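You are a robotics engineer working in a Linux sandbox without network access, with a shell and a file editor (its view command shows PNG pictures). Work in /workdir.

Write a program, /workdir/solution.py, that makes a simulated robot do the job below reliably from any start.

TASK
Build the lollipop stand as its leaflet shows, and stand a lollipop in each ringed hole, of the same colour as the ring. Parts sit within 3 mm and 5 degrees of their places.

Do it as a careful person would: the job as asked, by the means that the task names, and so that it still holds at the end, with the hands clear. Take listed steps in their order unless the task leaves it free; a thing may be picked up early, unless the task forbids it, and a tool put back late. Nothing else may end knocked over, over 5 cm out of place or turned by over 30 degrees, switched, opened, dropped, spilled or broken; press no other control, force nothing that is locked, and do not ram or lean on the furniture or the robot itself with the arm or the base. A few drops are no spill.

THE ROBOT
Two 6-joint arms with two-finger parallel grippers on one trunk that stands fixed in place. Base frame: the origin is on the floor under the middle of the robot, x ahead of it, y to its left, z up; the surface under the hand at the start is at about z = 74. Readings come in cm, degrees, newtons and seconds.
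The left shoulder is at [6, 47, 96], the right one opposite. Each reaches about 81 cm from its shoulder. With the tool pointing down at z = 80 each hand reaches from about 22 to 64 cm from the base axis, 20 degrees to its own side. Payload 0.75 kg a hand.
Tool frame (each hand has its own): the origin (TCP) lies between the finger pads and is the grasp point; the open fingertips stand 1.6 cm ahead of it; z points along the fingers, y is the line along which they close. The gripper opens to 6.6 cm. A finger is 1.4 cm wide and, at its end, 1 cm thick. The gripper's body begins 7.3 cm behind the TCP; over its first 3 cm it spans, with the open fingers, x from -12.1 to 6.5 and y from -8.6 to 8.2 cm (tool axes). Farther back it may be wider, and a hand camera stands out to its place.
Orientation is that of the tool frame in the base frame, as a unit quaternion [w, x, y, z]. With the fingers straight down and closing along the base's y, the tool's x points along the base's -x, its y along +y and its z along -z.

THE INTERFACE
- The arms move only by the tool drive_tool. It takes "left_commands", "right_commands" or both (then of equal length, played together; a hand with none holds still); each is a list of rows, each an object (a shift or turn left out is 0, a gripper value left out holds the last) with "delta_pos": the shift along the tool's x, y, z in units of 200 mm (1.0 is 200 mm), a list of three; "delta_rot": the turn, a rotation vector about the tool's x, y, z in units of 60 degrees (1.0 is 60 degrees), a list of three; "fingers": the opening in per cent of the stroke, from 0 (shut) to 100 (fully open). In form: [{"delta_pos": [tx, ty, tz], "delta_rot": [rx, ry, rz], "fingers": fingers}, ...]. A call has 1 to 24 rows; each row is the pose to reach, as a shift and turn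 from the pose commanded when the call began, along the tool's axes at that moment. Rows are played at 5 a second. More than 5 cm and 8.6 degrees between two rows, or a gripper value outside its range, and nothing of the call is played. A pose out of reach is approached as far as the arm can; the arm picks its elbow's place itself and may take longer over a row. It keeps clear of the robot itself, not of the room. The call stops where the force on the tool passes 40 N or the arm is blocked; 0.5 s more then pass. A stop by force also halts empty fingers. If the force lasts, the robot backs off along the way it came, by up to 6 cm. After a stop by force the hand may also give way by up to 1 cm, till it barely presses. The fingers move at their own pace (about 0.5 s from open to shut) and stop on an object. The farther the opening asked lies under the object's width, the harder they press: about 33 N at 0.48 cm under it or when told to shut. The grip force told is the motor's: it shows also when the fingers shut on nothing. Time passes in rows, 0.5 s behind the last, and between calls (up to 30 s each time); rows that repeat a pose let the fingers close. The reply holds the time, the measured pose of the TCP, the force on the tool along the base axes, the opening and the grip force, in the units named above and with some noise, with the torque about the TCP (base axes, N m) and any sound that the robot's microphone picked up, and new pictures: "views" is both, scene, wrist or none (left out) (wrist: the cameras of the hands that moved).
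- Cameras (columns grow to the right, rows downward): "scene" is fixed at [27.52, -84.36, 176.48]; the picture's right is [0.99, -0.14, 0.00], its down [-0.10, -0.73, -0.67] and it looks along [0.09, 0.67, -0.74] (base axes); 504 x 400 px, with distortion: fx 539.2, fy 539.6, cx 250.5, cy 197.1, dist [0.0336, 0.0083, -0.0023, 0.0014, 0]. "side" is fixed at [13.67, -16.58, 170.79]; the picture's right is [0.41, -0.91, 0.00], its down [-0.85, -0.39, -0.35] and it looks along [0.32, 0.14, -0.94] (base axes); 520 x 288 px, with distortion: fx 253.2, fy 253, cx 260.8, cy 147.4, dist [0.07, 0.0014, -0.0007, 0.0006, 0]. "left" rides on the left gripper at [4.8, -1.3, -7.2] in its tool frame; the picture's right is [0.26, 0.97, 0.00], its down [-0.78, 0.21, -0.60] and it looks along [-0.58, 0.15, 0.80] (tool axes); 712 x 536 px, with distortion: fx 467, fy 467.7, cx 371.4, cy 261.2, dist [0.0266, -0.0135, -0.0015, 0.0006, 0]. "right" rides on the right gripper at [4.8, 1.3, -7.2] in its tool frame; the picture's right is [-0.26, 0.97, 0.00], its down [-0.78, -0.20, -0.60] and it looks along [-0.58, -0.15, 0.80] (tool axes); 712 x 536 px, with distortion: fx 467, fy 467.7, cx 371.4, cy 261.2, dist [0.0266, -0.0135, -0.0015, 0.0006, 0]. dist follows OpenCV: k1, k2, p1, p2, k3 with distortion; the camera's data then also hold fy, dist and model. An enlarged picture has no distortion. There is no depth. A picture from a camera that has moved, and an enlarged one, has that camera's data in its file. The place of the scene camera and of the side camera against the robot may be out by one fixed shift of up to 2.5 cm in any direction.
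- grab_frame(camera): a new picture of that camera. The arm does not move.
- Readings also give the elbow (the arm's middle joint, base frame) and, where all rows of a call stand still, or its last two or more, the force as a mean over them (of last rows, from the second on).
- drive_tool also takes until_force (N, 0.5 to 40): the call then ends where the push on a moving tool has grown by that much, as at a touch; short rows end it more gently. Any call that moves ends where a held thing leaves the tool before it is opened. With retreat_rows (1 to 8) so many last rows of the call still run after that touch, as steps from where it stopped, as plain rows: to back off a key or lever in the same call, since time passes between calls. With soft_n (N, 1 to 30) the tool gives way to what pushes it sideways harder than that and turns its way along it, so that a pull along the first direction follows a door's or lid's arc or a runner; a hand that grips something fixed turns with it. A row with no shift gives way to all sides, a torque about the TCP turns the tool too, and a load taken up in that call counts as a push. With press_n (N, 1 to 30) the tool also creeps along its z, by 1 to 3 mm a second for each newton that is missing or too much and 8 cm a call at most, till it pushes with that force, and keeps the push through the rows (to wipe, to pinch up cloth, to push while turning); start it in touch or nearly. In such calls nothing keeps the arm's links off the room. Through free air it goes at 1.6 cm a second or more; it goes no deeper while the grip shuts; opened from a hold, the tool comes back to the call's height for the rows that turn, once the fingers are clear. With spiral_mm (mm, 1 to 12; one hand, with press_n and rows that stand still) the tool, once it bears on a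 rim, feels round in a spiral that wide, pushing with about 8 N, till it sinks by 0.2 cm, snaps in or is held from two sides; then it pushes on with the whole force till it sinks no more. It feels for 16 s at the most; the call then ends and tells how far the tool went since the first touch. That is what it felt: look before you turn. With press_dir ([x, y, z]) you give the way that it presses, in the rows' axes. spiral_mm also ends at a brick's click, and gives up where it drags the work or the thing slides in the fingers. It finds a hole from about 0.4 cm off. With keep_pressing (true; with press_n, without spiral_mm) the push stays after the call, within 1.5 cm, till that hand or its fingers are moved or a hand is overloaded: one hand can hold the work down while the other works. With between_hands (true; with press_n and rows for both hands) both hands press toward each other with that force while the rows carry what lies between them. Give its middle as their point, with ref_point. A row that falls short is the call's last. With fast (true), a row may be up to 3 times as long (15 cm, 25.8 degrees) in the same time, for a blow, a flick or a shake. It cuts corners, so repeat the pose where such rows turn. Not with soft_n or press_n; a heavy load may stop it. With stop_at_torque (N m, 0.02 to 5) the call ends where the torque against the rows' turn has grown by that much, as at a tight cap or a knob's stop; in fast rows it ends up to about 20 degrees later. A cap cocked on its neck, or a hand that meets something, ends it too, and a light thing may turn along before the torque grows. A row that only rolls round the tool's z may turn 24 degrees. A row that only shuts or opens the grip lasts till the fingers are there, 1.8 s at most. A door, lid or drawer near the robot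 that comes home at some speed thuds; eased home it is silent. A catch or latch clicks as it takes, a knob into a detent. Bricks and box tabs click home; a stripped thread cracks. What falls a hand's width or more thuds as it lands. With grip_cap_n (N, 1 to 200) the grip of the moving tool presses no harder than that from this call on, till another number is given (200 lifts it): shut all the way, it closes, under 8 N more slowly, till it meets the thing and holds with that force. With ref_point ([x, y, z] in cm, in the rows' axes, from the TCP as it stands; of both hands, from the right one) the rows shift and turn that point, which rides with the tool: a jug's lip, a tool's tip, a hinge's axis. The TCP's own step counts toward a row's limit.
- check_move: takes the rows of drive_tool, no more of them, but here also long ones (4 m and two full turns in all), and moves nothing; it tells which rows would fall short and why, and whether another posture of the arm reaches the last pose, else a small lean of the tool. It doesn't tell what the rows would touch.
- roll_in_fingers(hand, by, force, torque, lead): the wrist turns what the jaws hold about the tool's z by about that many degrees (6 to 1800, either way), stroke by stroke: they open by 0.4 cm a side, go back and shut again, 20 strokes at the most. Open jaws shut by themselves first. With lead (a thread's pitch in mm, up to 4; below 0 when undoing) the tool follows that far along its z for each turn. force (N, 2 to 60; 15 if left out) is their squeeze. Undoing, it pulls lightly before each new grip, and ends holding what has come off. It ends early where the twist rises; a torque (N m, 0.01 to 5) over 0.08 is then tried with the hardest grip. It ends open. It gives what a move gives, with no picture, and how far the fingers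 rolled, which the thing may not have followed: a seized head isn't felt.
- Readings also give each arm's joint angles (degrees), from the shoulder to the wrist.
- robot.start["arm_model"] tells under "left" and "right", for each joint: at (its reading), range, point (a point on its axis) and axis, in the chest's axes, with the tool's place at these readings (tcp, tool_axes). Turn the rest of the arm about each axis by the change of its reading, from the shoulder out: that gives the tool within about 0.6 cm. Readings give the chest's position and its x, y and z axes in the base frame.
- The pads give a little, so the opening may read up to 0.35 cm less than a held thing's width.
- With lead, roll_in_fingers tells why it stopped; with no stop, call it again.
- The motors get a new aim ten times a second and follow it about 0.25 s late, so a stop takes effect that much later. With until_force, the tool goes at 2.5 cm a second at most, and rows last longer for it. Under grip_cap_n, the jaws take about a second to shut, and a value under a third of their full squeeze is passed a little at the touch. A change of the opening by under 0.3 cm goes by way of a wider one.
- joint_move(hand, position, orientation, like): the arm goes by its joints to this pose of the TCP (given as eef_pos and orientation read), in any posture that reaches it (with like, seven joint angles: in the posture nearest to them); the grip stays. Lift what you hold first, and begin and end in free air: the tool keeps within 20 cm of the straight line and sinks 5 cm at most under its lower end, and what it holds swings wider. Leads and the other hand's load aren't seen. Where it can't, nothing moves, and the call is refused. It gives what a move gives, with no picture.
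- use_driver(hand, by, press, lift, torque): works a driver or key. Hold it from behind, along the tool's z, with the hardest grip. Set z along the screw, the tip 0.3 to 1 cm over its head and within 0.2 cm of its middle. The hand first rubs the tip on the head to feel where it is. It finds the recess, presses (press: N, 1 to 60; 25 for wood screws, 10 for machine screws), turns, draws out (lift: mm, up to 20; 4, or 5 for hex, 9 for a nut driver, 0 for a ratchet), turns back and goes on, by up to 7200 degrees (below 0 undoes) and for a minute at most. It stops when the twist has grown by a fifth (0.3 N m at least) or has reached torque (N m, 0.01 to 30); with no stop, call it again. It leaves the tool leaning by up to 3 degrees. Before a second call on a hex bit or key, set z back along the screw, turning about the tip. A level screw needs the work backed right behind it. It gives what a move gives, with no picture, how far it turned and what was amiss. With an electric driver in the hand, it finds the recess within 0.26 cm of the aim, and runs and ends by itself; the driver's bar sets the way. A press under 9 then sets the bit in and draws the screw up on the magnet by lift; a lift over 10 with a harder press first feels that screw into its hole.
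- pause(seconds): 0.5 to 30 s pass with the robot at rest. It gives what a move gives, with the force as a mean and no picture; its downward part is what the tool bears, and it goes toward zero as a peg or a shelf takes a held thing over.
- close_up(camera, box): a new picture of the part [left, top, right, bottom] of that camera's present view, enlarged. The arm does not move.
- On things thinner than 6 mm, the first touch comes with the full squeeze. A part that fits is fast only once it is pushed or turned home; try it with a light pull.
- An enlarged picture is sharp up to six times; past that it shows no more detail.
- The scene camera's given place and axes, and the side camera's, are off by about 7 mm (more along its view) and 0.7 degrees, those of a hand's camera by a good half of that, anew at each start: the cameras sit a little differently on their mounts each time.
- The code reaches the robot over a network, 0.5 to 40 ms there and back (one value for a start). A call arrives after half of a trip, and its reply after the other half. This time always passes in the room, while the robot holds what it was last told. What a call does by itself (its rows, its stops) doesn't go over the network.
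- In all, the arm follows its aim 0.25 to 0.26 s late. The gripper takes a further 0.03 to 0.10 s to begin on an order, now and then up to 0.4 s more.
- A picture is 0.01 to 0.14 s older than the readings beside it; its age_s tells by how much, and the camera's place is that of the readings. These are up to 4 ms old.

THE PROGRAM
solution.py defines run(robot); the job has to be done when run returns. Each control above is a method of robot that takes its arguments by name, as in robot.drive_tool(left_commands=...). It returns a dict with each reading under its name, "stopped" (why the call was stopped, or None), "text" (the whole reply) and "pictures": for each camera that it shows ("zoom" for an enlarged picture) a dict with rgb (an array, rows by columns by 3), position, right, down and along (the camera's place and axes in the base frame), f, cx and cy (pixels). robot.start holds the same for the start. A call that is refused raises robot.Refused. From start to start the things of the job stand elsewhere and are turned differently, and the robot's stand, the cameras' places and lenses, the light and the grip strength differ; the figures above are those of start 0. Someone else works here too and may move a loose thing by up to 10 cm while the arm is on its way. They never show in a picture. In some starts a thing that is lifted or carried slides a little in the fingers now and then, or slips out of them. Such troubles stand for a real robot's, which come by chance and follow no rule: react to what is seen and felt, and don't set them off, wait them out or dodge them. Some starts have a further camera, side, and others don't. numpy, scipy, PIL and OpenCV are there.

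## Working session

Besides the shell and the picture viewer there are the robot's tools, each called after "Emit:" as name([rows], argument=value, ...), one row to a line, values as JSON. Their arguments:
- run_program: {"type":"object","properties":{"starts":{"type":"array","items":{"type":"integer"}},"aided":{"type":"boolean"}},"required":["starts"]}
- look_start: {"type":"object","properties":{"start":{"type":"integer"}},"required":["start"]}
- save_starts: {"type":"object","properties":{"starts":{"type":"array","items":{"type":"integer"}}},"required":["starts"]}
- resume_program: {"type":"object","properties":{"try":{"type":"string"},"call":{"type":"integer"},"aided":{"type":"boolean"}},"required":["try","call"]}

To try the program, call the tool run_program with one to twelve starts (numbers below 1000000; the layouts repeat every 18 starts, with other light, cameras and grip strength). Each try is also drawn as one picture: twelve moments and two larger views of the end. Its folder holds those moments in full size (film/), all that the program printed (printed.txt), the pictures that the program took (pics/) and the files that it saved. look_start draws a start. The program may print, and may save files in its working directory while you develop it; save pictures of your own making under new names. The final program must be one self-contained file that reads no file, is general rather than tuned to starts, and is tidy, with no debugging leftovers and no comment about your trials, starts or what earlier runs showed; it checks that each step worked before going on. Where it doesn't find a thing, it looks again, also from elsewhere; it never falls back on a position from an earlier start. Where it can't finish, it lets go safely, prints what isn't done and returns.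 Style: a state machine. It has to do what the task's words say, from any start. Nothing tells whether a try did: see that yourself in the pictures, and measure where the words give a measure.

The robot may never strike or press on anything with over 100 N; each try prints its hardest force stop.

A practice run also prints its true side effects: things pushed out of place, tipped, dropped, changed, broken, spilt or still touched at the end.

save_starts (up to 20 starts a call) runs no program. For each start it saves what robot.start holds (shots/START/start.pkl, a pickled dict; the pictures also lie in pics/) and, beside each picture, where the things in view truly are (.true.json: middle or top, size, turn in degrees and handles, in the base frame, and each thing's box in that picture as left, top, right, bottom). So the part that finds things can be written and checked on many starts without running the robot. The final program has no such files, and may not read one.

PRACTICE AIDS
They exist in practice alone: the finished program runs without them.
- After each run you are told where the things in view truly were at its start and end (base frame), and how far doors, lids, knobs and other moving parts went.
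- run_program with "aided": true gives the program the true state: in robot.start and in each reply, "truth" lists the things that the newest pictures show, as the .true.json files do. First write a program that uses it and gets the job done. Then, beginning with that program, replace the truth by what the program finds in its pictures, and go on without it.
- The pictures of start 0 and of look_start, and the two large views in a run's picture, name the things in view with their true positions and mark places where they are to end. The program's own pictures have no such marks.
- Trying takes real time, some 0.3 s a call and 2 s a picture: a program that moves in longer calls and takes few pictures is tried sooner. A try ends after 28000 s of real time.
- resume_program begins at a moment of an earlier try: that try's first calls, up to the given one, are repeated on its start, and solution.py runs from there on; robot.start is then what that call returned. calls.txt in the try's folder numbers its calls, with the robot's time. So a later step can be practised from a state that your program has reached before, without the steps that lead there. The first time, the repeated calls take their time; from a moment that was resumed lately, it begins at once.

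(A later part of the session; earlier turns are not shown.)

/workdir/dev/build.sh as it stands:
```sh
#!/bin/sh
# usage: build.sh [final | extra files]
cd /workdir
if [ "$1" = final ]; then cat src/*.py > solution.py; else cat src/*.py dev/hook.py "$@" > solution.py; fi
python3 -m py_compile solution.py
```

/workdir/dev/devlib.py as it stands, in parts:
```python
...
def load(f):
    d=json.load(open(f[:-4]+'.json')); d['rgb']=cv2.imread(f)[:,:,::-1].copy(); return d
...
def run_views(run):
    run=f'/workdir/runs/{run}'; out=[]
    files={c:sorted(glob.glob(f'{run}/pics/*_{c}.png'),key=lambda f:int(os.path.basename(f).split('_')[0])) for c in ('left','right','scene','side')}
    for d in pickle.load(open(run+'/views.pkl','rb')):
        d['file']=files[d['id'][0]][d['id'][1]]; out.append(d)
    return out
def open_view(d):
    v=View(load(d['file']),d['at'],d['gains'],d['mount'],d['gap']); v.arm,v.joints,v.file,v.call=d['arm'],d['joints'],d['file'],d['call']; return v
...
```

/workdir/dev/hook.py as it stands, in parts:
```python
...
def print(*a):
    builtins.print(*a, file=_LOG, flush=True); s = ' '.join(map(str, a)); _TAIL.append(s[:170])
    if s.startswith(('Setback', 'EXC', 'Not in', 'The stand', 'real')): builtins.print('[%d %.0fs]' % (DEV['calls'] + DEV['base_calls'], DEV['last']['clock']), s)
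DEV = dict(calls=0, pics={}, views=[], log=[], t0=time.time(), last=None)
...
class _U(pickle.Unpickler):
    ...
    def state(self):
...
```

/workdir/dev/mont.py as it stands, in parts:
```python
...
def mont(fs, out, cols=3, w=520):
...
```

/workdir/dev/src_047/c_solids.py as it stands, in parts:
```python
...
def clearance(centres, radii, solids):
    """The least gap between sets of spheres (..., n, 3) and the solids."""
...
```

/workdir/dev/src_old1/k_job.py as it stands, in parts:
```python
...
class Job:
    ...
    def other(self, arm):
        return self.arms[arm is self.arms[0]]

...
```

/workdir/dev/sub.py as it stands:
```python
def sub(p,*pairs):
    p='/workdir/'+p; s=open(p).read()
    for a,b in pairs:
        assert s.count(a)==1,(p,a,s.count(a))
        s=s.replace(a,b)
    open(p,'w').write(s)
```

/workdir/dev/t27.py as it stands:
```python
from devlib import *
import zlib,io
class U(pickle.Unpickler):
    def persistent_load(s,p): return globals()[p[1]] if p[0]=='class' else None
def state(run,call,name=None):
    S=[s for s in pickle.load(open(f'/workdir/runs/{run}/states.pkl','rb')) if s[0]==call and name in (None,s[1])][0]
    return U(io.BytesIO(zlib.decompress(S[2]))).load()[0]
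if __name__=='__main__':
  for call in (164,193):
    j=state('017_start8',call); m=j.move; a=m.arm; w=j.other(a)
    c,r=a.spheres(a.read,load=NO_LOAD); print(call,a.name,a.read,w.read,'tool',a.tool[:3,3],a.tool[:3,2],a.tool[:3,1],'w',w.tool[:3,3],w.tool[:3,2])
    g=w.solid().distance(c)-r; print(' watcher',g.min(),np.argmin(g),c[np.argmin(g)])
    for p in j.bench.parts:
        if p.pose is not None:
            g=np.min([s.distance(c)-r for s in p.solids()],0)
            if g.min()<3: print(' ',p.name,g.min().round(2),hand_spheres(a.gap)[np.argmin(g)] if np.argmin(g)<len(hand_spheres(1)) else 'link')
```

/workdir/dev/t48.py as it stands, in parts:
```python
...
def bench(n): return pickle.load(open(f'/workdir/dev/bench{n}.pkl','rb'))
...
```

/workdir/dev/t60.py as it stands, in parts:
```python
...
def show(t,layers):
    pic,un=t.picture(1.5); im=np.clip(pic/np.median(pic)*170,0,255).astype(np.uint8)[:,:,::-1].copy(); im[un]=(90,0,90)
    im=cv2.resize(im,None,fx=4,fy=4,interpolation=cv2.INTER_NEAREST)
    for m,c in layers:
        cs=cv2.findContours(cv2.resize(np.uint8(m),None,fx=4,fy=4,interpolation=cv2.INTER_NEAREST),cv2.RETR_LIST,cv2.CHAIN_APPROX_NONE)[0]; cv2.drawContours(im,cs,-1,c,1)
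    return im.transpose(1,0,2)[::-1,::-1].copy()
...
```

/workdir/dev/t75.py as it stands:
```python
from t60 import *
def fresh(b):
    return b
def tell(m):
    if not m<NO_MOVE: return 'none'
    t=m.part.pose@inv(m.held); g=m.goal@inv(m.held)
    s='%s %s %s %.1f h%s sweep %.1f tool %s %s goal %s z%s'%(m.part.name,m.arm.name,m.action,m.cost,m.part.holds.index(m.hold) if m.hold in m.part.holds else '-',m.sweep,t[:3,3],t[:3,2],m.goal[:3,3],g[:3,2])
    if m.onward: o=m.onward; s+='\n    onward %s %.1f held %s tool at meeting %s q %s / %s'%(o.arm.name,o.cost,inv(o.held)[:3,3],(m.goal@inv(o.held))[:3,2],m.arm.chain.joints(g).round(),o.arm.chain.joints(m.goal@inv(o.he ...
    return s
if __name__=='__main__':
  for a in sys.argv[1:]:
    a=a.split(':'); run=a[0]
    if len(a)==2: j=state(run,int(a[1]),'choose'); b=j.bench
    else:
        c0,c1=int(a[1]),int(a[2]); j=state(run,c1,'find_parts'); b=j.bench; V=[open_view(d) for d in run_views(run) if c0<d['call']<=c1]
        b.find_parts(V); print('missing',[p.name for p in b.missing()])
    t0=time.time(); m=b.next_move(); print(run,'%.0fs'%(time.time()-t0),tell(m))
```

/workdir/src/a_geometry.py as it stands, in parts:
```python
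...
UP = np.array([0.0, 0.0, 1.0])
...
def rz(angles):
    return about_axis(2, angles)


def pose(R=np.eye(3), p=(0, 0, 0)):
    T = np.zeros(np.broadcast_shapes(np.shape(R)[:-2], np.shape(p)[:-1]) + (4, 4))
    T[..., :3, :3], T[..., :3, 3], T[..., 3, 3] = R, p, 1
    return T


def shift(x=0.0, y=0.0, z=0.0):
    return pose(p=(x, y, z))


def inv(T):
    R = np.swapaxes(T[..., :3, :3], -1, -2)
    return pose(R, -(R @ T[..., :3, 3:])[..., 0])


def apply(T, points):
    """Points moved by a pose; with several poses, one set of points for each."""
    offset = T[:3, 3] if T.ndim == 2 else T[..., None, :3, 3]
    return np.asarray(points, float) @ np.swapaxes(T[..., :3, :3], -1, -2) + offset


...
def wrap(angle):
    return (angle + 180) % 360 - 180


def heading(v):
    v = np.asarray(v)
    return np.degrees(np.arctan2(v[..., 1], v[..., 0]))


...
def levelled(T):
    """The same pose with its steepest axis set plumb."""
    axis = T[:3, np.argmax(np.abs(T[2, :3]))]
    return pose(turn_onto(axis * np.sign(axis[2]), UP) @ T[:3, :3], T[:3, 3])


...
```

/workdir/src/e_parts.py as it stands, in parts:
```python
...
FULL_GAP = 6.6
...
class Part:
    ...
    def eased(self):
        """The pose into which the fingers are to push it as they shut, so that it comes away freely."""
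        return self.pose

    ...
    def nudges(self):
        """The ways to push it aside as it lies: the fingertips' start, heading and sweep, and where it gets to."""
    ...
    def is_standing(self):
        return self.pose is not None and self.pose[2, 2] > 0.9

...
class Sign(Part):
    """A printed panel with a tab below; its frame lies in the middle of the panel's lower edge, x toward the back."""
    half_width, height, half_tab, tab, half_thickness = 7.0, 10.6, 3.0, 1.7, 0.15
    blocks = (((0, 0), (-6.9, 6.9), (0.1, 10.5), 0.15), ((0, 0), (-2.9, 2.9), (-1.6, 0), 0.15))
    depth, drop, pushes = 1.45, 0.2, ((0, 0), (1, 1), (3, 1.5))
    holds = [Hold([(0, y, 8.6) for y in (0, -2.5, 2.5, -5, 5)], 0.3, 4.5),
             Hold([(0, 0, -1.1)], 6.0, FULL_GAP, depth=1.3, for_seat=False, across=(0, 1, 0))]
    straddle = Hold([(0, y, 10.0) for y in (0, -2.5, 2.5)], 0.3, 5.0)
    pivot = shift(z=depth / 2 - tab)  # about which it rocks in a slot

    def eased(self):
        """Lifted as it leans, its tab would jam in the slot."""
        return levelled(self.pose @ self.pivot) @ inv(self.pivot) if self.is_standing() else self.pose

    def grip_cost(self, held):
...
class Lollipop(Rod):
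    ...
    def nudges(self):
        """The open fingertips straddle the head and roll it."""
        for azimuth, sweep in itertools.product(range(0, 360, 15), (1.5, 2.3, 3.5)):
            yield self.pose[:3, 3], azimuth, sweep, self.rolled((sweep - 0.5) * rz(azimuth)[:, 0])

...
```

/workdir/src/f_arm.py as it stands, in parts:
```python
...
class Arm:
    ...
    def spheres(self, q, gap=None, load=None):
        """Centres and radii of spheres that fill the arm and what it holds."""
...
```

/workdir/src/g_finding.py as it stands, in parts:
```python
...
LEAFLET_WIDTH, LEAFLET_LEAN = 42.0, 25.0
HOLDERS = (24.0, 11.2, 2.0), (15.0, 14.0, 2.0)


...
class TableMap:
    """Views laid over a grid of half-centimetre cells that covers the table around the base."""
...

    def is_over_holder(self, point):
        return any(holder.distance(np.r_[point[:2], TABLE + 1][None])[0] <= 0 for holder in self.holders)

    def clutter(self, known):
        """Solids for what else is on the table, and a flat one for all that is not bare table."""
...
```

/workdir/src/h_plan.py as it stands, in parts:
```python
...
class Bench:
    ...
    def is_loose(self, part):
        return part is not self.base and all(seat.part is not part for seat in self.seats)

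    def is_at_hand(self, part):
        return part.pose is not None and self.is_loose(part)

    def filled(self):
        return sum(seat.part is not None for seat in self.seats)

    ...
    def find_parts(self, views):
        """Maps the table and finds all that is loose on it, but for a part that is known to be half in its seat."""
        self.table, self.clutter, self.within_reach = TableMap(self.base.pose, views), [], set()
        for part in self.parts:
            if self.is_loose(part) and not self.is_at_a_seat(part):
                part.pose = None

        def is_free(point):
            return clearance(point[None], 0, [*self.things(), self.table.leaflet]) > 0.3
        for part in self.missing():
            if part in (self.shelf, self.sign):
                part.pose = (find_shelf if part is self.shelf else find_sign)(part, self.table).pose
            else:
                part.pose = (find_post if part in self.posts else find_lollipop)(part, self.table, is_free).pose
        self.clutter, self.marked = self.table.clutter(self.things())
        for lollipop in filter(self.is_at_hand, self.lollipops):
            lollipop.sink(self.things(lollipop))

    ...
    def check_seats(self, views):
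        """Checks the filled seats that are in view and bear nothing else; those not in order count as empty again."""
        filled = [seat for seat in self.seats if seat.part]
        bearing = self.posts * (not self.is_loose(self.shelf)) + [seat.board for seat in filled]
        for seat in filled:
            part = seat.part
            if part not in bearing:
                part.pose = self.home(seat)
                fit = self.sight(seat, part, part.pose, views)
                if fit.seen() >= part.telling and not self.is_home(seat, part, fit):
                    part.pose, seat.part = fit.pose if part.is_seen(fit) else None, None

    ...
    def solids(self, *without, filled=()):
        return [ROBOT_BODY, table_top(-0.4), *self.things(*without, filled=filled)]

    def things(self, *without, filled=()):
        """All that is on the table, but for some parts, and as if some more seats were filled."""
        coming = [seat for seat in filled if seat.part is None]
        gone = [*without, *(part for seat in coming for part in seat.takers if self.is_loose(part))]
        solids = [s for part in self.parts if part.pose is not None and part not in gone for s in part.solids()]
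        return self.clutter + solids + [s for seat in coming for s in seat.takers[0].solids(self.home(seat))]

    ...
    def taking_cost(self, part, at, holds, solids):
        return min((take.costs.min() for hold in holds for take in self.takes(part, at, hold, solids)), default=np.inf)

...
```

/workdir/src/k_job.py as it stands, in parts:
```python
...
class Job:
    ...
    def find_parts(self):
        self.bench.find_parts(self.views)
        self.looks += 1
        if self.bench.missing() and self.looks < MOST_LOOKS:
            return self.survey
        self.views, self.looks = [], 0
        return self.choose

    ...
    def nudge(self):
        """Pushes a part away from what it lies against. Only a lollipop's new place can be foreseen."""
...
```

View /workdir/v/m.png

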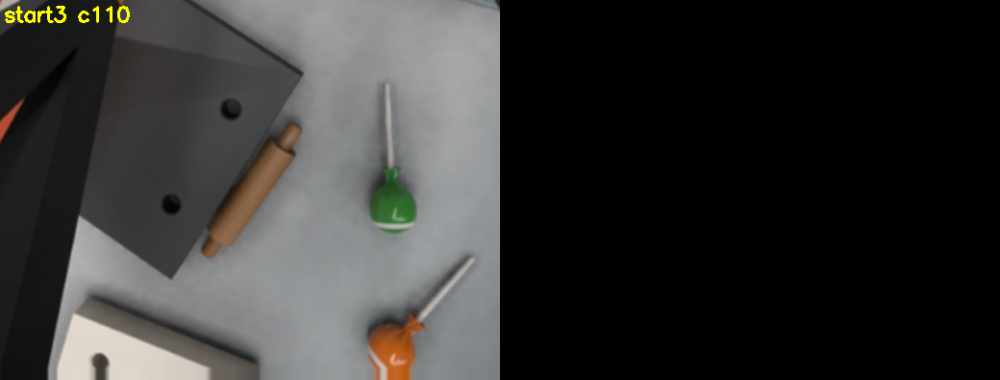

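```bash
cd /workdir/dev; cat > t77.py <<'EOF'
from t75 import *
ims=[]
for a in sys.argv[1:]:
    run,c0,c1=a.split(':'); c0,c1=int(c0),int(c1)
    j=state(run,c1,'find_parts'); b=j.bench; V=[open_view(d) for d in run_views(run) if c0<d['call']<=c1]
    t=TableMap(b.base.pose,V); print(len(V),[(h.frame[:3,3],heading(h.frame[:3,0])) for h in t.holders])
    ims.append(show(t,[(clearance(t.points[...,None,:]+UP,0,t.holders)<=0.01,(0,255,0))]))
mont(ims,'/workdir/v/m.png',1,900)
EOF
grep -n "find_parts\|survey\|Setback" ../runs/047_start3/log.txt | head; rm -f ../v/m.png; python3 t77.py 047_start3:0:$(grep find_parts ../runs/047_start3/log.txt | head -1 | sed 's/\[\([0-9]*\).*/\1/') 047_start3:100:121
```

```text
5:[36 94s] find_parts 
73:Setback: let the post fall in row 8 at [ 44. -24.  85.].
75:[104 288s] survey 
77:[121 331s] find_parts 
80:Setback: no part that is next in turn can be reached.
82:[121 331s] survey 
84:[139 399s] find_parts 
87:Setback: no part that is next in turn can be reached.
89:[139 399s] survey 
91:[157 476s] find_parts 
27 [(array([41.19, 18.03, 75.  ]), np.float64(0.11564531589275744)), (array([ 47.28, -26.96,  75.  ]), np.float64(77.4489786492261))]
17 [(array([41.15, 17.95, 75.  ]), np.float64(0.16307116633664304)), (array([ 45.28, -27.03,  75.  ]), np.float64(74.8297378330033))]
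```

View /workdir/v/m.png

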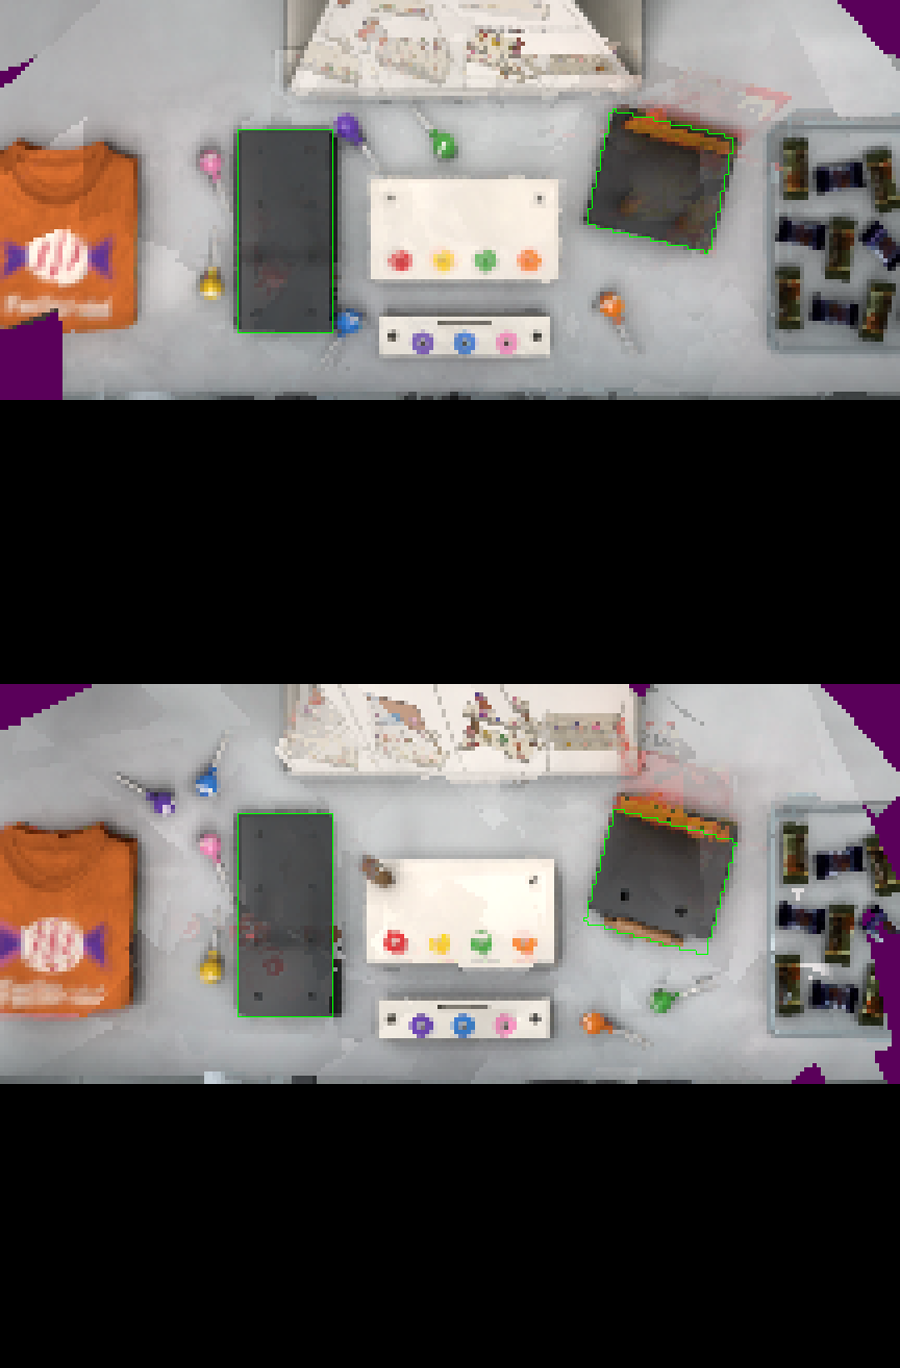

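```bash
cd /workdir/dev; cat > t78.py <<'EOF'
from t27 import *
for f in sorted(glob.glob('/workdir/runs/04[457]_*/states.pkl')):
    run=f.split('/')[-2]; S=pickle.load(open(f,'rb')); c=[s[0] for s in S if s[1]=='choose'][0]
    b=state(run,c,'choose').bench; h=b.table.holders[1]
    s=levelled(b.sign.pose@Sign.pivot)
    print(run,apply(inv(s),h.frame[:3,3]),round(wrap(2*(heading(h.frame[:3,1])-heading(s[:3,0])))/2,1),[apply(inv(s),p.pose[:3,3])[:2] for p in b.posts])
EOF
python3 t78.py; grep -n "def levelled" -A12 ../src/a_geometry.py; grep -o '"name": "[^"]*holder[^}]*}' ../shots/3/pics/000_scene.true.json | head
```

```text
044_start162 [-5.02  1.94 -0.38] 88.4 [array([-9.07, -3.44]), array([-9.05,  3.58])]
044_start163 [-4.68 -0.04 -0.34] 0.1 [array([-9.06, -3.48]), array([-9.07,  3.56])]
044_start164 [-4.66 -0.03 -0.34] 2.5 [array([-9.06,  3.53]), array([-9.07, -3.47])]
044_start165 [-4.7   0.25 -0.43] -0.8 [array([-9.04, -3.48]), array([-8.99,  3.46])]
044_start166 [-4.52  0.42 -0.45] -1.6 [array([-9.03, -3.57]), array([-9.03,  3.52])]
044_start167 [-4.35 -1.43 -0.27] 88.8 [array([-9.05, -3.61]), array([-8.96,  3.44])]
044_start168 [-4.69  0.46 -0.44] 0.4 [array([-9.02, -3.42]), array([-9.1 ,  3.56])]
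044_start169 [-5.83  0.51 -0.46] 10.8 [array([-9.05, -3.52]), array([-9.04,  3.5 ])]
045_start170 [-4.66  2.01 -0.33] -88.4 [array([-9.03,  3.5 ]), array([-9.05, -3.51])]
045_start171 [-4.47  2.24  0.08] -87.4 [array([-9.05, -3.52]), array([-9.03,  3.51])]
045_start172 [-4.17  1.92 -0.41] -89.2 [array([-9.06, -3.56]), array([-9.05,  3.47])]
045_start173 [-4.51  0.45 -0.35] -0.4 [array([-9.06, -3.46]), array([-9.06,  3.54])]
045_start174 [-4.88  0.03 -0.51] 3.9 [array([-9.08,  3.41]), array([-9.03, -3.57])]
045_start175 [-4.16  1.75 -0.37] -88.4 [array([-9.08,  3.45]), array([-9.06, -3.49])]
045_start176 [-4.82  0.74 -0.33] -4.1 [array([-9.02, -3.48]), array([-9.03,  3.52])]
045_start177 [-4.48 -0.01 -0.43] -2.2 [array([-9.05, -3.5 ]), array([-9.06,  3.52])]
045_start178 [-4.27  2.03 -0.37] 88.8 [array([-9.08, -3.56]), array([-9.01,  3.43])]
045_start179 [-4.62  2.11 -0.34] 89.6 [array([-9.1 ,  3.55]), array([-9.05, -3.41])]
047_start0 [-4.38 -1.77 -0.42] 88.5 [array([-9.05, -3.56]), array([-8.97,  3.4 ])]
047_start17 [-4.55  2.06 -0.35] 89.6 [array([-9.06, -3.5 ]), array([-9.07,  3.5 ])]
047_start3 [-4.7   0.18 -0.47] 1.8 [array([-9.04, -3.56]), array([-9.04,  3.42])]
047_start4 [-4.52  0.34 -0.42] 0.8 [array([-9.02,  3.44]), array([-9.05, -3.55])]
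047_start6 [-4.63  0.51 -0.51] 0.4 [array([-9.08, -3.46]), array([-9.12,  3.58])]
047_start7 [-5.25  0.06 -0.45] -5.3 [array([-9.02,  3.54]), array([-9.04, -3.5 ])]
047_start8 [-4.22  2.02 -0.37] -88.6 [array([-9.04, -3.47]), array([-9.07,  3.6 ])]
115:def levelled(T):
116-    """The same pose with its steepest axis set plumb."""
117-    axis = T[:3, np.argmax(np.abs(T[2, :3]))]
118-    return pose(turn_onto(axis * np.sign(axis[2]), UP) @ T[:3, :3], T[:3, 3])
119-
120-
121-def blend(A, B, t):
122-    R = A[:3, :3] @ rot(t * rotvec(A[:3, :3].T @ B[:3, :3]))
123-    return pose(R, A[:3, 3] + t * (B[:3, 3] - A[:3, 3]))
124-
125-
126-def grid(*ranges):
127-    """Every combination of the values, as one flat array for each range."""
"name": "lollipop holder", "centre": [41.8, 18.0, 75.0], "size": [11.2, 24.0, 2.0], "yaw": -90.0, "tilt": 0, "foot_top_z": [74.0, 76.0], "box": [48, 237, 194, 362]}
"name": "parts holder", "centre": [47.9, -27.3, 75.0], "size": [15.0, 14.0, 2.0], "yaw": -105.0, "tilt": 0, "foot_top_z": [74.0, 76.0], "box": [243, 151, 339, 204]}
```

```bash
cd /workdir/dev; cat > /tmp/e2.py <<'EOF'
from sub import sub
sub('src/g_finding.py',
("""    def is_over_holder(self, point):
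""","""    def align_holder(self, sign):
        \"\"\"The standing sign hides the back of its holder, but tells where that is all the better.\"\"\"
        frame = self.holders[1].frame
        x, y, _ = apply(inv(sign), frame[:3, 3])
        if math.hypot(abs(x) - SLOT_IN_HOLDER, y) < 3.5:
            x, y, _ = apply(sign, (math.copysign(SLOT_IN_HOLDER, x), 0, 0))
            self.holders[1].frame = pose(rz(heading(sign[:3, 1])), (x, y, frame[2, 3]))

    def is_over_holder(self, point):
"""),
("""HOLDERS = (24.0, 11.2, 2.0), (15.0, 14.0, 2.0)
""","""HOLDERS, SLOT_IN_HOLDER = ((24.0, 11.2, 2.0), (15.0, 14.0, 2.0)), 4.5
"""))
sub('src/h_plan.py',
("""        self.clutter, self.marked = self.table.clutter(self.things())
""","""        if self.sign.is_standing():
            self.table.align_holder(self.sign.eased())
        self.clutter, self.marked = self.table.clutter(self.things())
"""))
sub('src/e_parts.py',
("6.0, FULL_GAP, depth=1.3,","6.0, FULL_GAP, depth=1.6,"),
("""        \"\"\"Lifted as it leans, its tab would jam in the slot.\"\"\"
        return levelled(self.pose @ self.pivot) @ inv(self.pivot) if self.is_standing() else self.pose
""","""        \"\"\"Lifted as it leans, its tab would jam in the slot. If it lies, the fingertips feel for the ground.\"\"\"
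        if self.is_standing():
            return levelled(self.pose @ self.pivot) @ inv(self.pivot)
        return shift(z=-0.3) @ self.pose
"""))
EOF
PYTHONPATH=. python3 /tmp/e2.py;  python3 t75.py 047_start3:100:121 047_start8:234:252; grep -o '"name": "[^"]*sign[^}]*}' ../shots/3/pics/000_scene.true.json
```

```text
missing []
047_start3 1s post right nudge 18.5 h- sweep 5.5 tool [ 36.66 -31.39  76.1 ] [ 0.56 -0.17 -0.81] goal [ 40.64 -20.47  75.06] z[ 0.56 -0.17 -0.81]
missing []
047_start8 1s sign right grasp 2.9 h1 sweep 0.0 tool [42.09 -8.21 78.72] [ 0.11 -0.02 -0.99] goal [ 42.   0. 108.] z[ 0.06  0.82 -0.57]
    onward left 2.0 held [-0.    3.12  8.8 ] tool at meeting [ 0.76 -0.44 -0.48] q [ 40.  19.  77.  49.  52. 134.] / [-57.   5.  87.  42.  37.  82.]
"name": "lollipop sign", "centre": [52.5, -28.5, 80.7], "size": [14.0, 0.3, 12.3], "yaw": -105.0, "tilt": 2, "foot_top_z": [74.6, 86.9], "box": [250, 106, 309, 167]}
```

```bash
cd /workdir/dev; cat > t79.py <<'EOF'
from t75 import *
run='047_start3'; j=state(run,121,'find_parts'); b=j.bench; V=[open_view(d) for d in run_views(run) if 100<d['call']<=121]
b.find_parts(V)
p=[p for p in b.posts if b.is_at_hand(p)][0]
body=p.spheres(); S=b.solids(p)
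print(clearance(apply(p.pose, body[:, :3]), body[:, 3], S))
for s,az,sw,g in p.nudges(): print(s,round(az),sw,clearance(apply(g, body[:, :3]), body[:, 3], S).round(2), clearance(s[None]+UP*.8,0.5,S).round(2),[round(b.taking_cost(p,g,[h],S),1) for h in p.holds])
m=b.nudge(p); print(tell(m))
EOF
python3 t79.py
```

```text
-0.09052738328033283
[ 41.22 -18.56  74.03] -107 3.5 0.03 0.29 [inf, inf, inf, inf]
[ 41.22 -18.56  74.03] -107 5.5 0.11 0.29 [inf, inf, inf, np.float64(5.0)]
[ 41.22 -18.56  74.03] -107 8 0.21 0.29 [np.float64(1.3), np.float64(2.6), np.float64(3.1), np.float64(5.0)]
[ 40.44 -18.5   74.03] -82 3.5 -0.9 0.73 [inf, inf, inf, inf]
[ 40.44 -18.5   74.03] -82 5.5 -1.05 0.73 [inf, inf, inf, np.float64(6.1)]
[ 40.44 -18.5   74.03] -82 8 -1.05 0.73 [np.float64(1.6), inf, np.float64(3.1), np.float64(4.8)]
[ 41.9  -18.94  74.03] -132 3.5 0.4 -0.46 [inf, inf, inf, np.float64(5.3)]
[ 41.9  -18.94  74.03] -132 5.5 0.4 -0.46 [inf, inf, np.float64(3.9), np.float64(4.6)]
[ 41.9  -18.94  74.03] -132 8 0.4 -0.46 [np.float64(1.1), np.float64(2.4), np.float64(3.1), np.float64(4.6)]
[ 37.28 -31.57  74.1 ] 73 3.5 -0.21 0.8 [inf, inf, inf, inf]
[ 37.28 -31.57  74.1 ] 73 5.5 -0.24 0.8 [inf, inf, inf, np.float64(5.2)]
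[ 37.28 -31.57  74.1 ] 73 8 -0.7 0.8 [inf, inf, inf, inf]
[ 38.06 -31.63  74.1 ] 98 3.5 0.04 0.09 [inf, inf, inf, np.float64(5.0)]
[ 38.06 -31.63  74.1 ] 98 5.5 0.14 0.09 [inf, inf, inf, np.float64(4.6)]
[ 38.06 -31.63  74.1 ] 98 8 -0.31 0.09 [np.float64(3.3), np.float64(2.5), np.float64(3.1), np.float64(4.6)]
[ 36.6  -31.19  74.1 ] 48 3.5 -0.88 0.8 [inf, inf, inf, inf]
[ 36.6  -31.19  74.1 ] 48 5.5 -1.05 0.8 [inf, inf, inf, np.float64(4.7)]
[ 36.6  -31.19  74.1 ] 48 8 -1.05 0.8 [np.float64(0.7), np.float64(2.5), np.float64(3.1), inf]
post right nudge 18.5 h- sweep 5.5 tool [ 36.66 -31.39  76.1 ] [ 0.56 -0.17 -0.81] goal [ 40.64 -20.47  75.06] z[ 0.56 -0.17 -0.81]
```

```bash
cd /workdir; cat dev/resume.py; for s in 0 17 3 4 7 8; do echo == $s; grep -n -A3 "Setback: let the" runs/047_start$s/log.txt | grep -v "^--" | cut -c1-110 | tail -4; done; cat dev/brief.sh
```

```text
"""usage: resume.py RUN:CALL[:state] ... [extra dev files]: builds solution.py so that it goes on from those moments"""
import sys,pickle,base64,subprocess,glob
extra=[a for a in sys.argv[1:] if a.endswith('.py')]; L=[]
for a in sys.argv[1:]:
    if a in extra: continue
    run,call,*name=a.split(':'); call=int(call)
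    S=[s for s in pickle.load(open(f'/workdir/runs/{run}/states.pkl','rb')) if s[0]==call and (not name or name[0]==s[1])][0]
    L.append((call,base64.b64encode(S[2]))); print('resumes at',run,S[:2])
open('/workdir/dev/_resume.py','w').write(f'''
def dev_run(robot):
    def miss(item):
        job = item[1][0]
        return sum(norm(a.nominal.tool(a.read)[:3, 3] - robot.start[a.name + '_eef_pos']) for a in job.arms)
    DEV['base_calls'], (job, name) = min([(c, _thaw(base64.b64decode(d), robot)) for c, d in {L!r}], key=miss)
    for a in job.arms:
        a.lens = View(robot.grab_frame(camera=a.name)['pictures'][a.name], np.eye(4), a.gains, a.camera, FULL_GAP)
    if 'dev_fix' in globals(): dev_fix(job)
    job.work(getattr(job, name))
''')
subprocess.run(['/workdir/dev/build.sh','dev/_resume.py',*extra])
== 0
53:Setback: let the post fall in row 31 at [ 51. -12.  89.].
54-[79 241s] recover 
55-[81 244s] survey 
56-     home? post [ 0.05  0.08 -0.12] 0.5125200340700347
== 17
82:Setback: let the post fall in row 15 at [ 51. -19.  88.].
83-[114 309s] recover 
84-[116 312s] survey 
85-     home? post [ 0.05  0.04 -0.04] 0.5211027174870797
== 3
73:Setback: let the post fall in row 8 at [ 44. -24.  85.].
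74-[102 285s] recover 
75-[104 288s] survey 
76-     home? post [0.05 0.03 0.03] 0.8507352323545592
== 4
135:Setback: let the shelf fall in row 3 at [43. -3. 92.].
136-[184 546s] recover 
137-[186 550s] survey 
138-     home? post [-0.   -0.01  0.11] 1.0788495644376128
== 7
96:Setback: let the shelf fall in row 14 at [38. -5. 92.].
97-[127 364s] recover 
98-[129 367s] survey 
99-     home? post [0.03 0.01 0.07] 1.5206733334259848
== 8
187:Setback: let the sign fall in row 10 at [52. -9. 90.].
188-[232 630s] recover 
189-[234 634s] survey 
190-     home? shelf [-0.01  0.03  0.04 -0.01  0.03 -0.01] 0.2281576587301365
#!/bin/sh
# brief.sh RUN... : one line for each move
for r in "$@"; do echo "== $r"; awk '/^\[/ && /approach/ {gsub(/ lollipop|array|np.float64/,""); printf "\n%s", $0; next} /Setback|EXC|lean|swept/ {printf " | %s", $0; next} /^\[/ && /line_up|survey|regain|inspect/ {printf " %s", $3}' runs/$r/log.txt | tr -s ' ' | cut -c1-230; echo; done
```

```bash
cd /workdir; cat > dev/stop3.py <<'EOF'

def _stop(job, name):
    DEV['rec'] = DEV.get('rec', 0) + (name == 'recover')
    DEV.setdefault('f0', job.bench.filled())
    return DEV['rec'] >= 5 or name == 'choose' and job.bench.filled() > DEV['f0']
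DEV['stop'] = _stop
EOF
python3 dev/resume.py 047_start0:81:survey 047_start17:116:survey 047_start3:104:survey 047_start4:186:survey 047_start7:129:survey 047_start8:234:survey dev/stop3.py
```

```text
resumes at 047_start0 (81, 'survey')
resumes at 047_start17 (116, 'survey')
resumes at 047_start3 (104, 'survey')
resumes at 047_start4 (186, 'survey')
resumes at 047_start7 (129, 'survey')
resumes at 047_start8 (234, 'survey')
```

Emit:
resume_program(try="047_start7", call=129, aided=true)

```text
start 7: the program ran to its end; ended at 537 s after 75 calls; force stops 0; side effects: none; picture: runs/048_start7/film.png
truly, at the start (base frame, cm): stand post middle [48.4, -19.7, 79.5], turned -95.0 degrees; stand post middle [47.8, -26.7, 79.5], turned -95.0 degrees; stand shelf middle [33.9, -14.3, 74.9], turned 107.0 degrees; lollipop sign middle [57.3, -24.0, 80.7], turned -95.0 degrees; purple lollipop middle [67.4, 34.2, 74.9], turned 94.0 degrees; blue lollipop middle [32.8, 33.9, 74.9], turned -38.0 degrees; pink lollipop middle [33.8, 9.8, 74.9], turned -63.0 degrees; red lollipop middle [32.6, 22.4, 74.9], turned -152.0 degrees; yellow lollipop middle [43.3, 34.2, 74.9], turned 94.0 degrees; green lollipop middle [59.5, -8.5, 74.9], turned -142.0 degrees; orange lollipop middle [60.8, 32.5, 74.9], turned -70.0 degrees; brown lollipop middle [43.4, 19.7, 78.8], turned -129.0 degrees; stand base middle [46.8, 1.5, 75.3], turned -90.0 degrees; lollipop holder middle [46.8, 23.0, 75.0], turned -90.0 degrees; parts holder middle [52.6, -23.6, 75.0], turned -95.0 degrees; folded orange t-shirt middle [47.0, 49.5, 77.1], turned -89.0 degrees
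truly, at the end (base frame, cm): stand post middle [50.3, -7.1, 80.1], turned 96.0 degrees; stand post middle [50.3, 10.1, 80.1], turned -69.0 degrees; stand shelf middle [50.3, 1.4, 84.5], turned -90.0 degrees; lollipop sign middle [57.3, -23.9, 80.7], turned -94.0 degrees; purple lollipop middle [67.4, 34.2, 74.9], turned 94.0 degrees; blue lollipop middle [32.8, 33.9, 74.9], turned -38.0 degrees; pink lollipop middle [33.4, 12.2, 74.9], turned 66.0 degrees; red lollipop middle [32.6, 22.4, 74.9], turned -152.0 degrees; yellow lollipop middle [43.3, 34.2, 74.9], turned 94.0 degrees; green lollipop middle [35.8, 7.7, 74.9], turned -140.0 degrees; orange lollipop middle [60.8, 32.5, 74.9], turned -70.0 degrees; brown lollipop middle [43.4, 19.7, 78.8], turned -129.0 degrees; stand base middle [46.8, 1.5, 75.3], turned -90.0 degrees; lollipop holder middle [46.8, 23.0, 75.0], turned -90.0 degrees; lollipop leaflet middle [73.2, 1.5, 87.3], turned -90.0 degrees; parts holder middle [52.4, -23.6, 75.0], turned -94.0 degrees
filled 3
[204 537s] real 298 s, cpu 18 s
```

Emit:
resume_program(try="047_start8", call=234, aided=true)

```text
start 8: the program ran to its end; ended at 1261 s after 244 calls; force stops 0; side effects: none; picture: runs/049_start8/film.png
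truly, at the start (base frame, cm): stand post middle [36.4, -28.6, 79.5], turned -89.0 degrees; stand post middle [36.6, -35.6, 79.5], turned -89.0 degrees; stand shelf middle [33.6, -5.4, 74.9], turned -93.0 degrees; lollipop sign middle [45.7, -31.9, 80.7], turned -89.0 degrees; purple lollipop middle [55.1, -27.9, 74.9], turned -127.0 degrees; blue lollipop middle [62.8, 19.3, 74.9], turned 166.0 degrees; pink lollipop middle [58.3, 1.0, 74.9], turned -14.0 degrees; red lollipop middle [33.0, 16.2, 74.9], turned -28.0 degrees; yellow lollipop middle [32.7, 24.1, 74.9], turned 141.0 degrees; green lollipop middle [39.2, 23.8, 74.9], turned 121.0 degrees; orange lollipop middle [56.0, 26.2, 74.9], turned -5.0 degrees; brown lollipop middle [43.4, 9.7, 78.8], turned -129.0 degrees; stand base middle [46.8, -8.5, 75.3], turned -90.0 degrees; parts holder middle [41.0, -32.0, 75.0], turned -89.0 degrees; lollipop holder middle [46.8, 13.0, 75.0], turned -90.0 degrees; green toffee middle [38.5, -47.5, 75.2], turned -89.0 degrees
truly, at the end (base frame, cm): stand post middle [51.0, -21.5, 75.0], turned -95.0 degrees; stand post middle [62.6, -1.8, 75.0], turned 0.0 degrees; stand shelf middle [50.4, -8.1, 77.5], turned -90.0 degrees; lollipop sign middle [58.5, -34.5, 74.6], turned 52.0 degrees; purple lollipop middle [54.7, -27.4, 74.9], turned -126.0 degrees; blue lollipop middle [62.8, 19.3, 74.9], turned 166.0 degrees; pink lollipop middle [73.7, -35.6, 74.9], turned -85.0 degrees; red lollipop middle [33.0, 16.2, 74.9], turned -28.0 degrees; yellow lollipop middle [32.7, 24.1, 74.9], turned 141.0 degrees; green lollipop middle [39.2, 23.8, 74.9], turned 121.0 degrees; orange lollipop middle [56.0, 26.2, 74.9], turned -5.0 degrees; brown lollipop middle [43.4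, 9.7, 78.8], turned -129.0 degrees; stand base middle [46.8, -8.5, 75.3], turned -90.0 degrees; lollipop holder middle [46.8, 13.0, 75.0], turned -90.0 degrees; parts holder middle [40.8, -32.0, 75.0], turned -88.0 degrees; lollipop leaflet middle [73.2, -8.5, 87.3], turned -90.0 degrees
[278 753s] Setback: the shelf is not in its seat.
[343 917s] Setback: a pose is out of the reach of the right arm.
[378 997s] Setback: the shelf is not in its seat.
[425 1126s] Setback: the shelf is not in its seat.
[478 1261s] Setback: the shelf is not in its seat.
filled 3
[478 1261s] real 778 s, cpu 100 s
```

```bash
cd /workdir; grep -v "^     fit" runs/048_start7/log.txt | cut -c1-170 | head -50; echo; grep -v "^     fit" runs/049_start8/log.txt | cut -c1-190 | head -60
```

```text
[131 367s] survey 
     home? post [0.02 0.02 0.1 ] 1.342018530881845
     home? post [-0.  0.  0.] 0.0
[147 402s] find_parts 
    shelf [35.7 -7.5 77.1]; sign [ 56.9 -23.6  76.2]; post [ 44.9 -14.4  75.2]; pink [30.2 12.4 75.4]; blue [30.7 31.9 75.4]; purple [64.5 33.  75.4]; orange [57.8 31.8 7
[147 402s] choose 
[147 402s] approach ('post', 'right', 10.1, array([ 37.09, -22.22]), 'h2')
[151 423s] grasp 
     miss [-0.02 -0.12  0.06] F [-4.0, -2.9, 2.0]
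     gap 1.82
[154 428s] carry 
[155 431s] lay_down 
[156 433s] release 
[159 439s] choose 
[159 439s] approach ('post', 'right', 1.2, 'seat', 'h0')
[161 444s] grasp 
     miss [-0.12  0.19  0.31] F [0.0, -1.0, -0.8]
     gap 1.82
[166 452s] carry 
[167 457s] line_up 
     hover off [0.09 0.01 2.04] turn [ 0.1 -0.2 -0.1] F [0.1, 0.2, 1.3] dq [-0.4   0.8   0.24 -0.16  0.1   0.09] gap 1.81
[171 469s] insert 
     entry off [ 0.09 -0.05  0.97] turn [-0.   0.1  0. ] F [0.0, 1.1, 1.2] dq [-0.29  0.55  0.5  -0.13 -0.12  0.13] gap 1.81
     half off [ 0.08 -0.11  0.46] turn [-0.1  0.  -0.2] F [0.5, -0.4, 0.8] dq [-0.31  0.78  0.32  0.1  -0.   -0.22] gap 1.81
     push 1 off [ 0.07 -0.13  0.03] turn [-0.1 -0.  -0.1] F [-2.0, 1.1, 4.1] dq [-0.3   1.02  0.36  0.05 -0.04 -0.13] gap 1.81
     home? post [ 0.07 -0.13  0.01] 0.35392866199666534
[176 474s] release 
[179 479s] check 
     home? post [ 0.02 -0.04 -0.02] 0.3628472485992268
[180 479s] choose 
[180 479s] approach ('shelf', 'right', 1.5, 'seat', 'h0')
[184 495s] grasp 
     miss [-0.02 -0.01  0.2 ] F [-0.3, 0.3, 0.7]
     gap 5.02
[187 500s] carry 
[189 509s] line_up 
     hover off [-0.12 -0.06  1.96 -0.05 -0.06  1.98] turn [-0.1  0.2  0.2] F [0.1, -0.6, -0.3] dq [-0.37  0.7   0.21  0.14 -0.18  0.1 ] gap 5.02
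     hover off [ 0.03  0.    2.07 -0.01  0.    2.08] turn [-0.   0.2 -0.1] F [0.1, 0.9, -0.5] dq [-0.39  0.64  0.38  0.37 -0.23 -0.35] gap 5.02
[195 526s] insert 
     entry off [ 0.07 -0.04  1.22 -0.   -0.04  1.18] turn [ 0.1  0.2 -0.2] F [0.9, 1.8, 0.3] dq [-0.33  0.78  0.28  0.22 -0.22 -0.45] gap 5.02
     half off [ 0.09 -0.05  0.63  0.   -0.05  0.59] turn [ 0.1  0.2 -0.3] F [0.0, 1.0, 0.3] dq [-0.32  0.8   0.26  0.24 -0.2  -0.47] gap 5.02
     push 1 off [ 0.01 -0.14  0.06 -0.04 -0.14  0.02] turn [ 0.1  0.1 -0.2] F [-1.6, 0.1, 2.7] dq [-0.27  1.1  -0.06 -0.14  0.07  0.05] gap 5.02
     home? shelf [ 0.02 -0.2   0.   -0.03 -0.2   0.05] 0.49957598844676715
[200 531s] release 
[203 537s] check 
     home? shelf [-0.02 -0.07  0.02 -0.05 -0.07  0.03] 0.7571763548655078
[204 537s] choose 
[204 537s] finish 
real 298 s, cpu 18 s

[236 636s] survey 
     home? shelf [-0.17 -0.07 -0.63  0.08 -0.06  0.02] 2.521691877225128
[255 680s] find_parts 
    shelf [48.6 -9.8 82.7]; sign [ 62.4 -37.2  74.5]; pink [ 71.1 -35.8  75.4]; blue [63.7 22.2 75.4]; purple [ 52.6 -25.7  75.4]; orange [55.8 23.3 75.5]; green [41.8 25.4 75.4]; yellow [34
[255 680s] choose 
[255 680s] approach ('shelf', 'right', 0.8, 'seat', 'h0')
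[259 712s] grasp 
     miss [-0.05 -0.07  0.03] F [-3.4, -2.3, 0.6]
     gap 4.73
[262 717s] carry 
[263 719s] line_up 
     hover off [-0.01  0.04  2.06 -0.03  0.04  2.1 ] turn [-0.1  0.  -0.1] F [1.1, -0.2, -0.5] dq [ 0.3   0.87  0.15  0.37 -0.08 -0.49] gap 4.73
[269 741s] insert 
     entry off [ 0.05  0.06  1.18 -0.    0.06  1.18] turn [ 0.   0.  -0.2] F [1.8, 1.0, -0.2] dq [ 0.29  0.84  0.37  0.34 -0.21 -0.68] gap 4.73
     half off [-0.01  0.06  0.45 -0.01  0.06  0.47] turn [-0.1  0.1  0. ] F [0.3, -0.9, 1.1] dq [ 0.26  0.73  0.36  0.36 -0.22 -0.54] gap 4.73
     push 1 off [-0.02  0.09  0.01 -0.07  0.09 -0.09] turn [ 0.3  0.  -0.2] F [1.6, -0.6, 2.4] dq [ 0.31  1.14 -0.15 -0.07  0.41 -0.41] gap 4.73
     home? shelf [-0.02  0.09  0.07 -0.14  0.09 -0.18] 0.8321453069725194
[274 746s] release 
[277 753s] check 
     home? shelf [-0.29 -0.02  0.31  0.21 -0.01 -0.  ] 3.3057656358990046
Setback: the shelf is not in its seat.
[278 753s] recover 
[280 756s] survey 
     home? shelf [ 0.02 -0.09 -1.65 -0.48 -0.02 -0.26] 4.743133883893867
[299 800s] find_parts 
    shelf [ 50.5 -11.7  81.8]; sign [ 62.4 -37.3  74.4]; pink [ 71.2 -35.8  75.3]; blue [63.8 22.3 75.3]; purple [ 52.6 -25.6  75.4]; orange [55.9 23.3 75.4]; green [41.9 25.4 75.3]; yellow 
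[299 800s] choose 
[299 800s] approach ('shelf', 'right', 1.2, 'seat', 'h0')
[302 822s] grasp 
     miss [-0.08  0.03 -0.06] F [-3.8, -2.5, 0.9]
     gap 4.77
[305 827s] carry 
[306 829s] line_up 
     hover off [-0.08  0.12  2.09 -0.1   0.12  2.14] turn [-0.1 -0.  -0.1] F [-0.7, 0.5, 0.6] dq [ 0.15  0.97  0.01  0.47  0.1  -0.86] gap 4.77
     hover off [0.04 0.08 2.06 0.01 0.08 2.08] turn [-0.1 -0.1 -0.1] F [1.0, 0.3, -0.6] dq [ 0.11  0.87  0.14  0.56  0.16 -0.97] gap 4.77
[314 855s] insert 
     entry off [0.05 0.04 1.69 0.18 0.04 1.52] turn [ 0.6 -0.   0.4] F [0.0, -0.8, 2.6] dq [ 0.38  1.03  0.68 -0.03 -0.42 -0.23] gap 4.77
     half off [0.13 0.1  1.09 0.25 0.1  0.89] turn [ 0.7 -0.1  0.4] F [0.4, -1.0, 3.3] dq [ 0.38  0.9   0.87 -0.08 -0.36 -0.21] gap 4.76
     push 1 off [0.01 0.04 0.28 0.14 0.04 0.09] turn [ 0.6 -0.1  0.5] F [1.0, -0.6, 2.3] dq [ 0.36  1.14  0.18 -0.22  0.33  0.05] gap 4.76
     push 2 off [-0.42  0.02 -0.52 -0.17  0.02 -0.48] turn [-0.2  0.7  0.8] F [0.3, -0.6, 2.1] dq [ 0.1   0.66  0.3   0.04 -0.11 -0.08] gap 4.74
     home? shelf [-0.19  0.08  1.35 -0.49  0.31 -1.4 ] 9.301010754708752
[321 865s] line_up 
     hover off [ 0.17 -0.05  2.02  0.14 -0.05  1.95] turn [ 0.2 -0.1 -0.1] F [0.4, 0.5, 0.7] dq [ 0.39  0.8  -0.06  0.19  0.29 -0.32] gap 4.74
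     hover off [-0.13  0.05  2.18 -0.13  0.05  2.25] turn [-0.3 -0.1  0. ] F [-0.4, -1.2, -0.4] dq [ 0.12  1.02 -0.17  0.51  0.04 -0.58] gap 4.74
     hover off [0.1  0.15 2.17 0.1  0.15 2.08] turn [0.3 0.3 0. ] F [0.4, 0.1, 0.3] dq [ 0.28  0.3   1.15  0.01 -0.56 -0.39] gap 4.74
     hover off [ 0.08 -0.05  1.47  0.07 -0.05  1.48] turn [-0.   0.1 -0. ] F [1.1, 1.0, 0.3] dq [ 0.36  0.1  -0.05  0.07  0.35 -0.32] gap 4.73
[330 888s] insert 
     entry off [-0.08  0.03  1.49 -0.09  0.03  1.47] turn [ 0.1 -0.1 -0. ] F [-3.2, -2.9, -1.2] dq [ 0.24  0.69 -0.1   0.12 -0.04 -0.45] gap 4.73
     half off [0.06 0.22 1.43 0.06 0.22 1.24] turn [ 0.6 -0.5 -0. ] F [0.9, 0.2, 2.6] dq [ 0.25  0.88  0.36 -0.07 -0.02 -0.42] gap 4.73
     push 1 off [-0.07  0.14  0.72 -0.07  0.14  0.55] turn [ 0.6 -0.4 -0. ] F [0.0, 1.1, 2.8] dq [ 0.23  1.33 -0.53 -0.07  0.55 -0.45] gap 4.73
     push 2 off [-0.36  0.2   0.19 -0.17  0.2   0.2 ] turn [-0.   0.1  0.6] F [-0.3, 0.0, 2.1] dq [ 0.05  0.68  0.29 -0.01 -0.17 -0.  ] gap 4.73
     push 5 off [-0.32 -0.24 -0.86 -0.23 -0.24 -0.64] turn [-0.8  0.7  0.3] F [0.9, 1.0, -0.1] dq [ 0.3   0.61 -0.26  0.15  0.28 -0.1 ] gap 4.73
     home? shelf [-0.54 -0.42 -0.4  -0.28 -0.41 -0.1 ] 2.5229720013882364
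[338 902s] line_up 
Setback: a pose is out of the reach of the right arm.
[343 917s] recover 
[344 919s] regain 
[348 926s] carry 
[350 934s] lay_down 
[351 937s] release 
```

```bash
cd /workdir/dev; cat > /tmp/e3.py <<'EOF'
from sub import sub
sub('src/h_plan.py',
("""        \"\"\"Checks the filled seats that are in view and bear nothing else; those not in order count as empty again.\"\"\"
        filled = [seat for seat in self.seats if seat.part]
        bearing = self.posts * (not self.is_loose(self.shelf)) + [seat.board for seat in filled]
        for seat in filled:
            part = seat.part
            if part not in bearing:
""","""        \"\"\"Checks the seated parts that bear nothing else, from the top down; one that is amiss counts as loose.\"\"\"
        for seat in reversed(self.seats):
            part = seat.part
            bearing = self.posts * (not self.is_loose(self.shelf)) + [other.board for other in self.seats if other.part]
            if part and part not in bearing:
"""))
EOF
PYTHONPATH=. python3 /tmp/e3.py; cat > drop2.py <<'EOF'

DROPS = [random.choice(KINDS)]
def _stop(job, name):
    DEV['rec'] = DEV.get('rec', 0) + (name == 'recover')
    if DROPS: DEV['f0'] = job.bench.filled()
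    return DEV['rec'] >= 6 or name == 'choose' and job.bench.filled() > DEV['f0'] and not DROPS
DEV['stop'] = _stop
EOF
echo "KINDS = ['sign', 'sign', 'shelf']" > kinds.py; cd ..; dev/build.sh dev/kinds.py dev/drop.py dev/drop2.py
```

```text
(no output)
```

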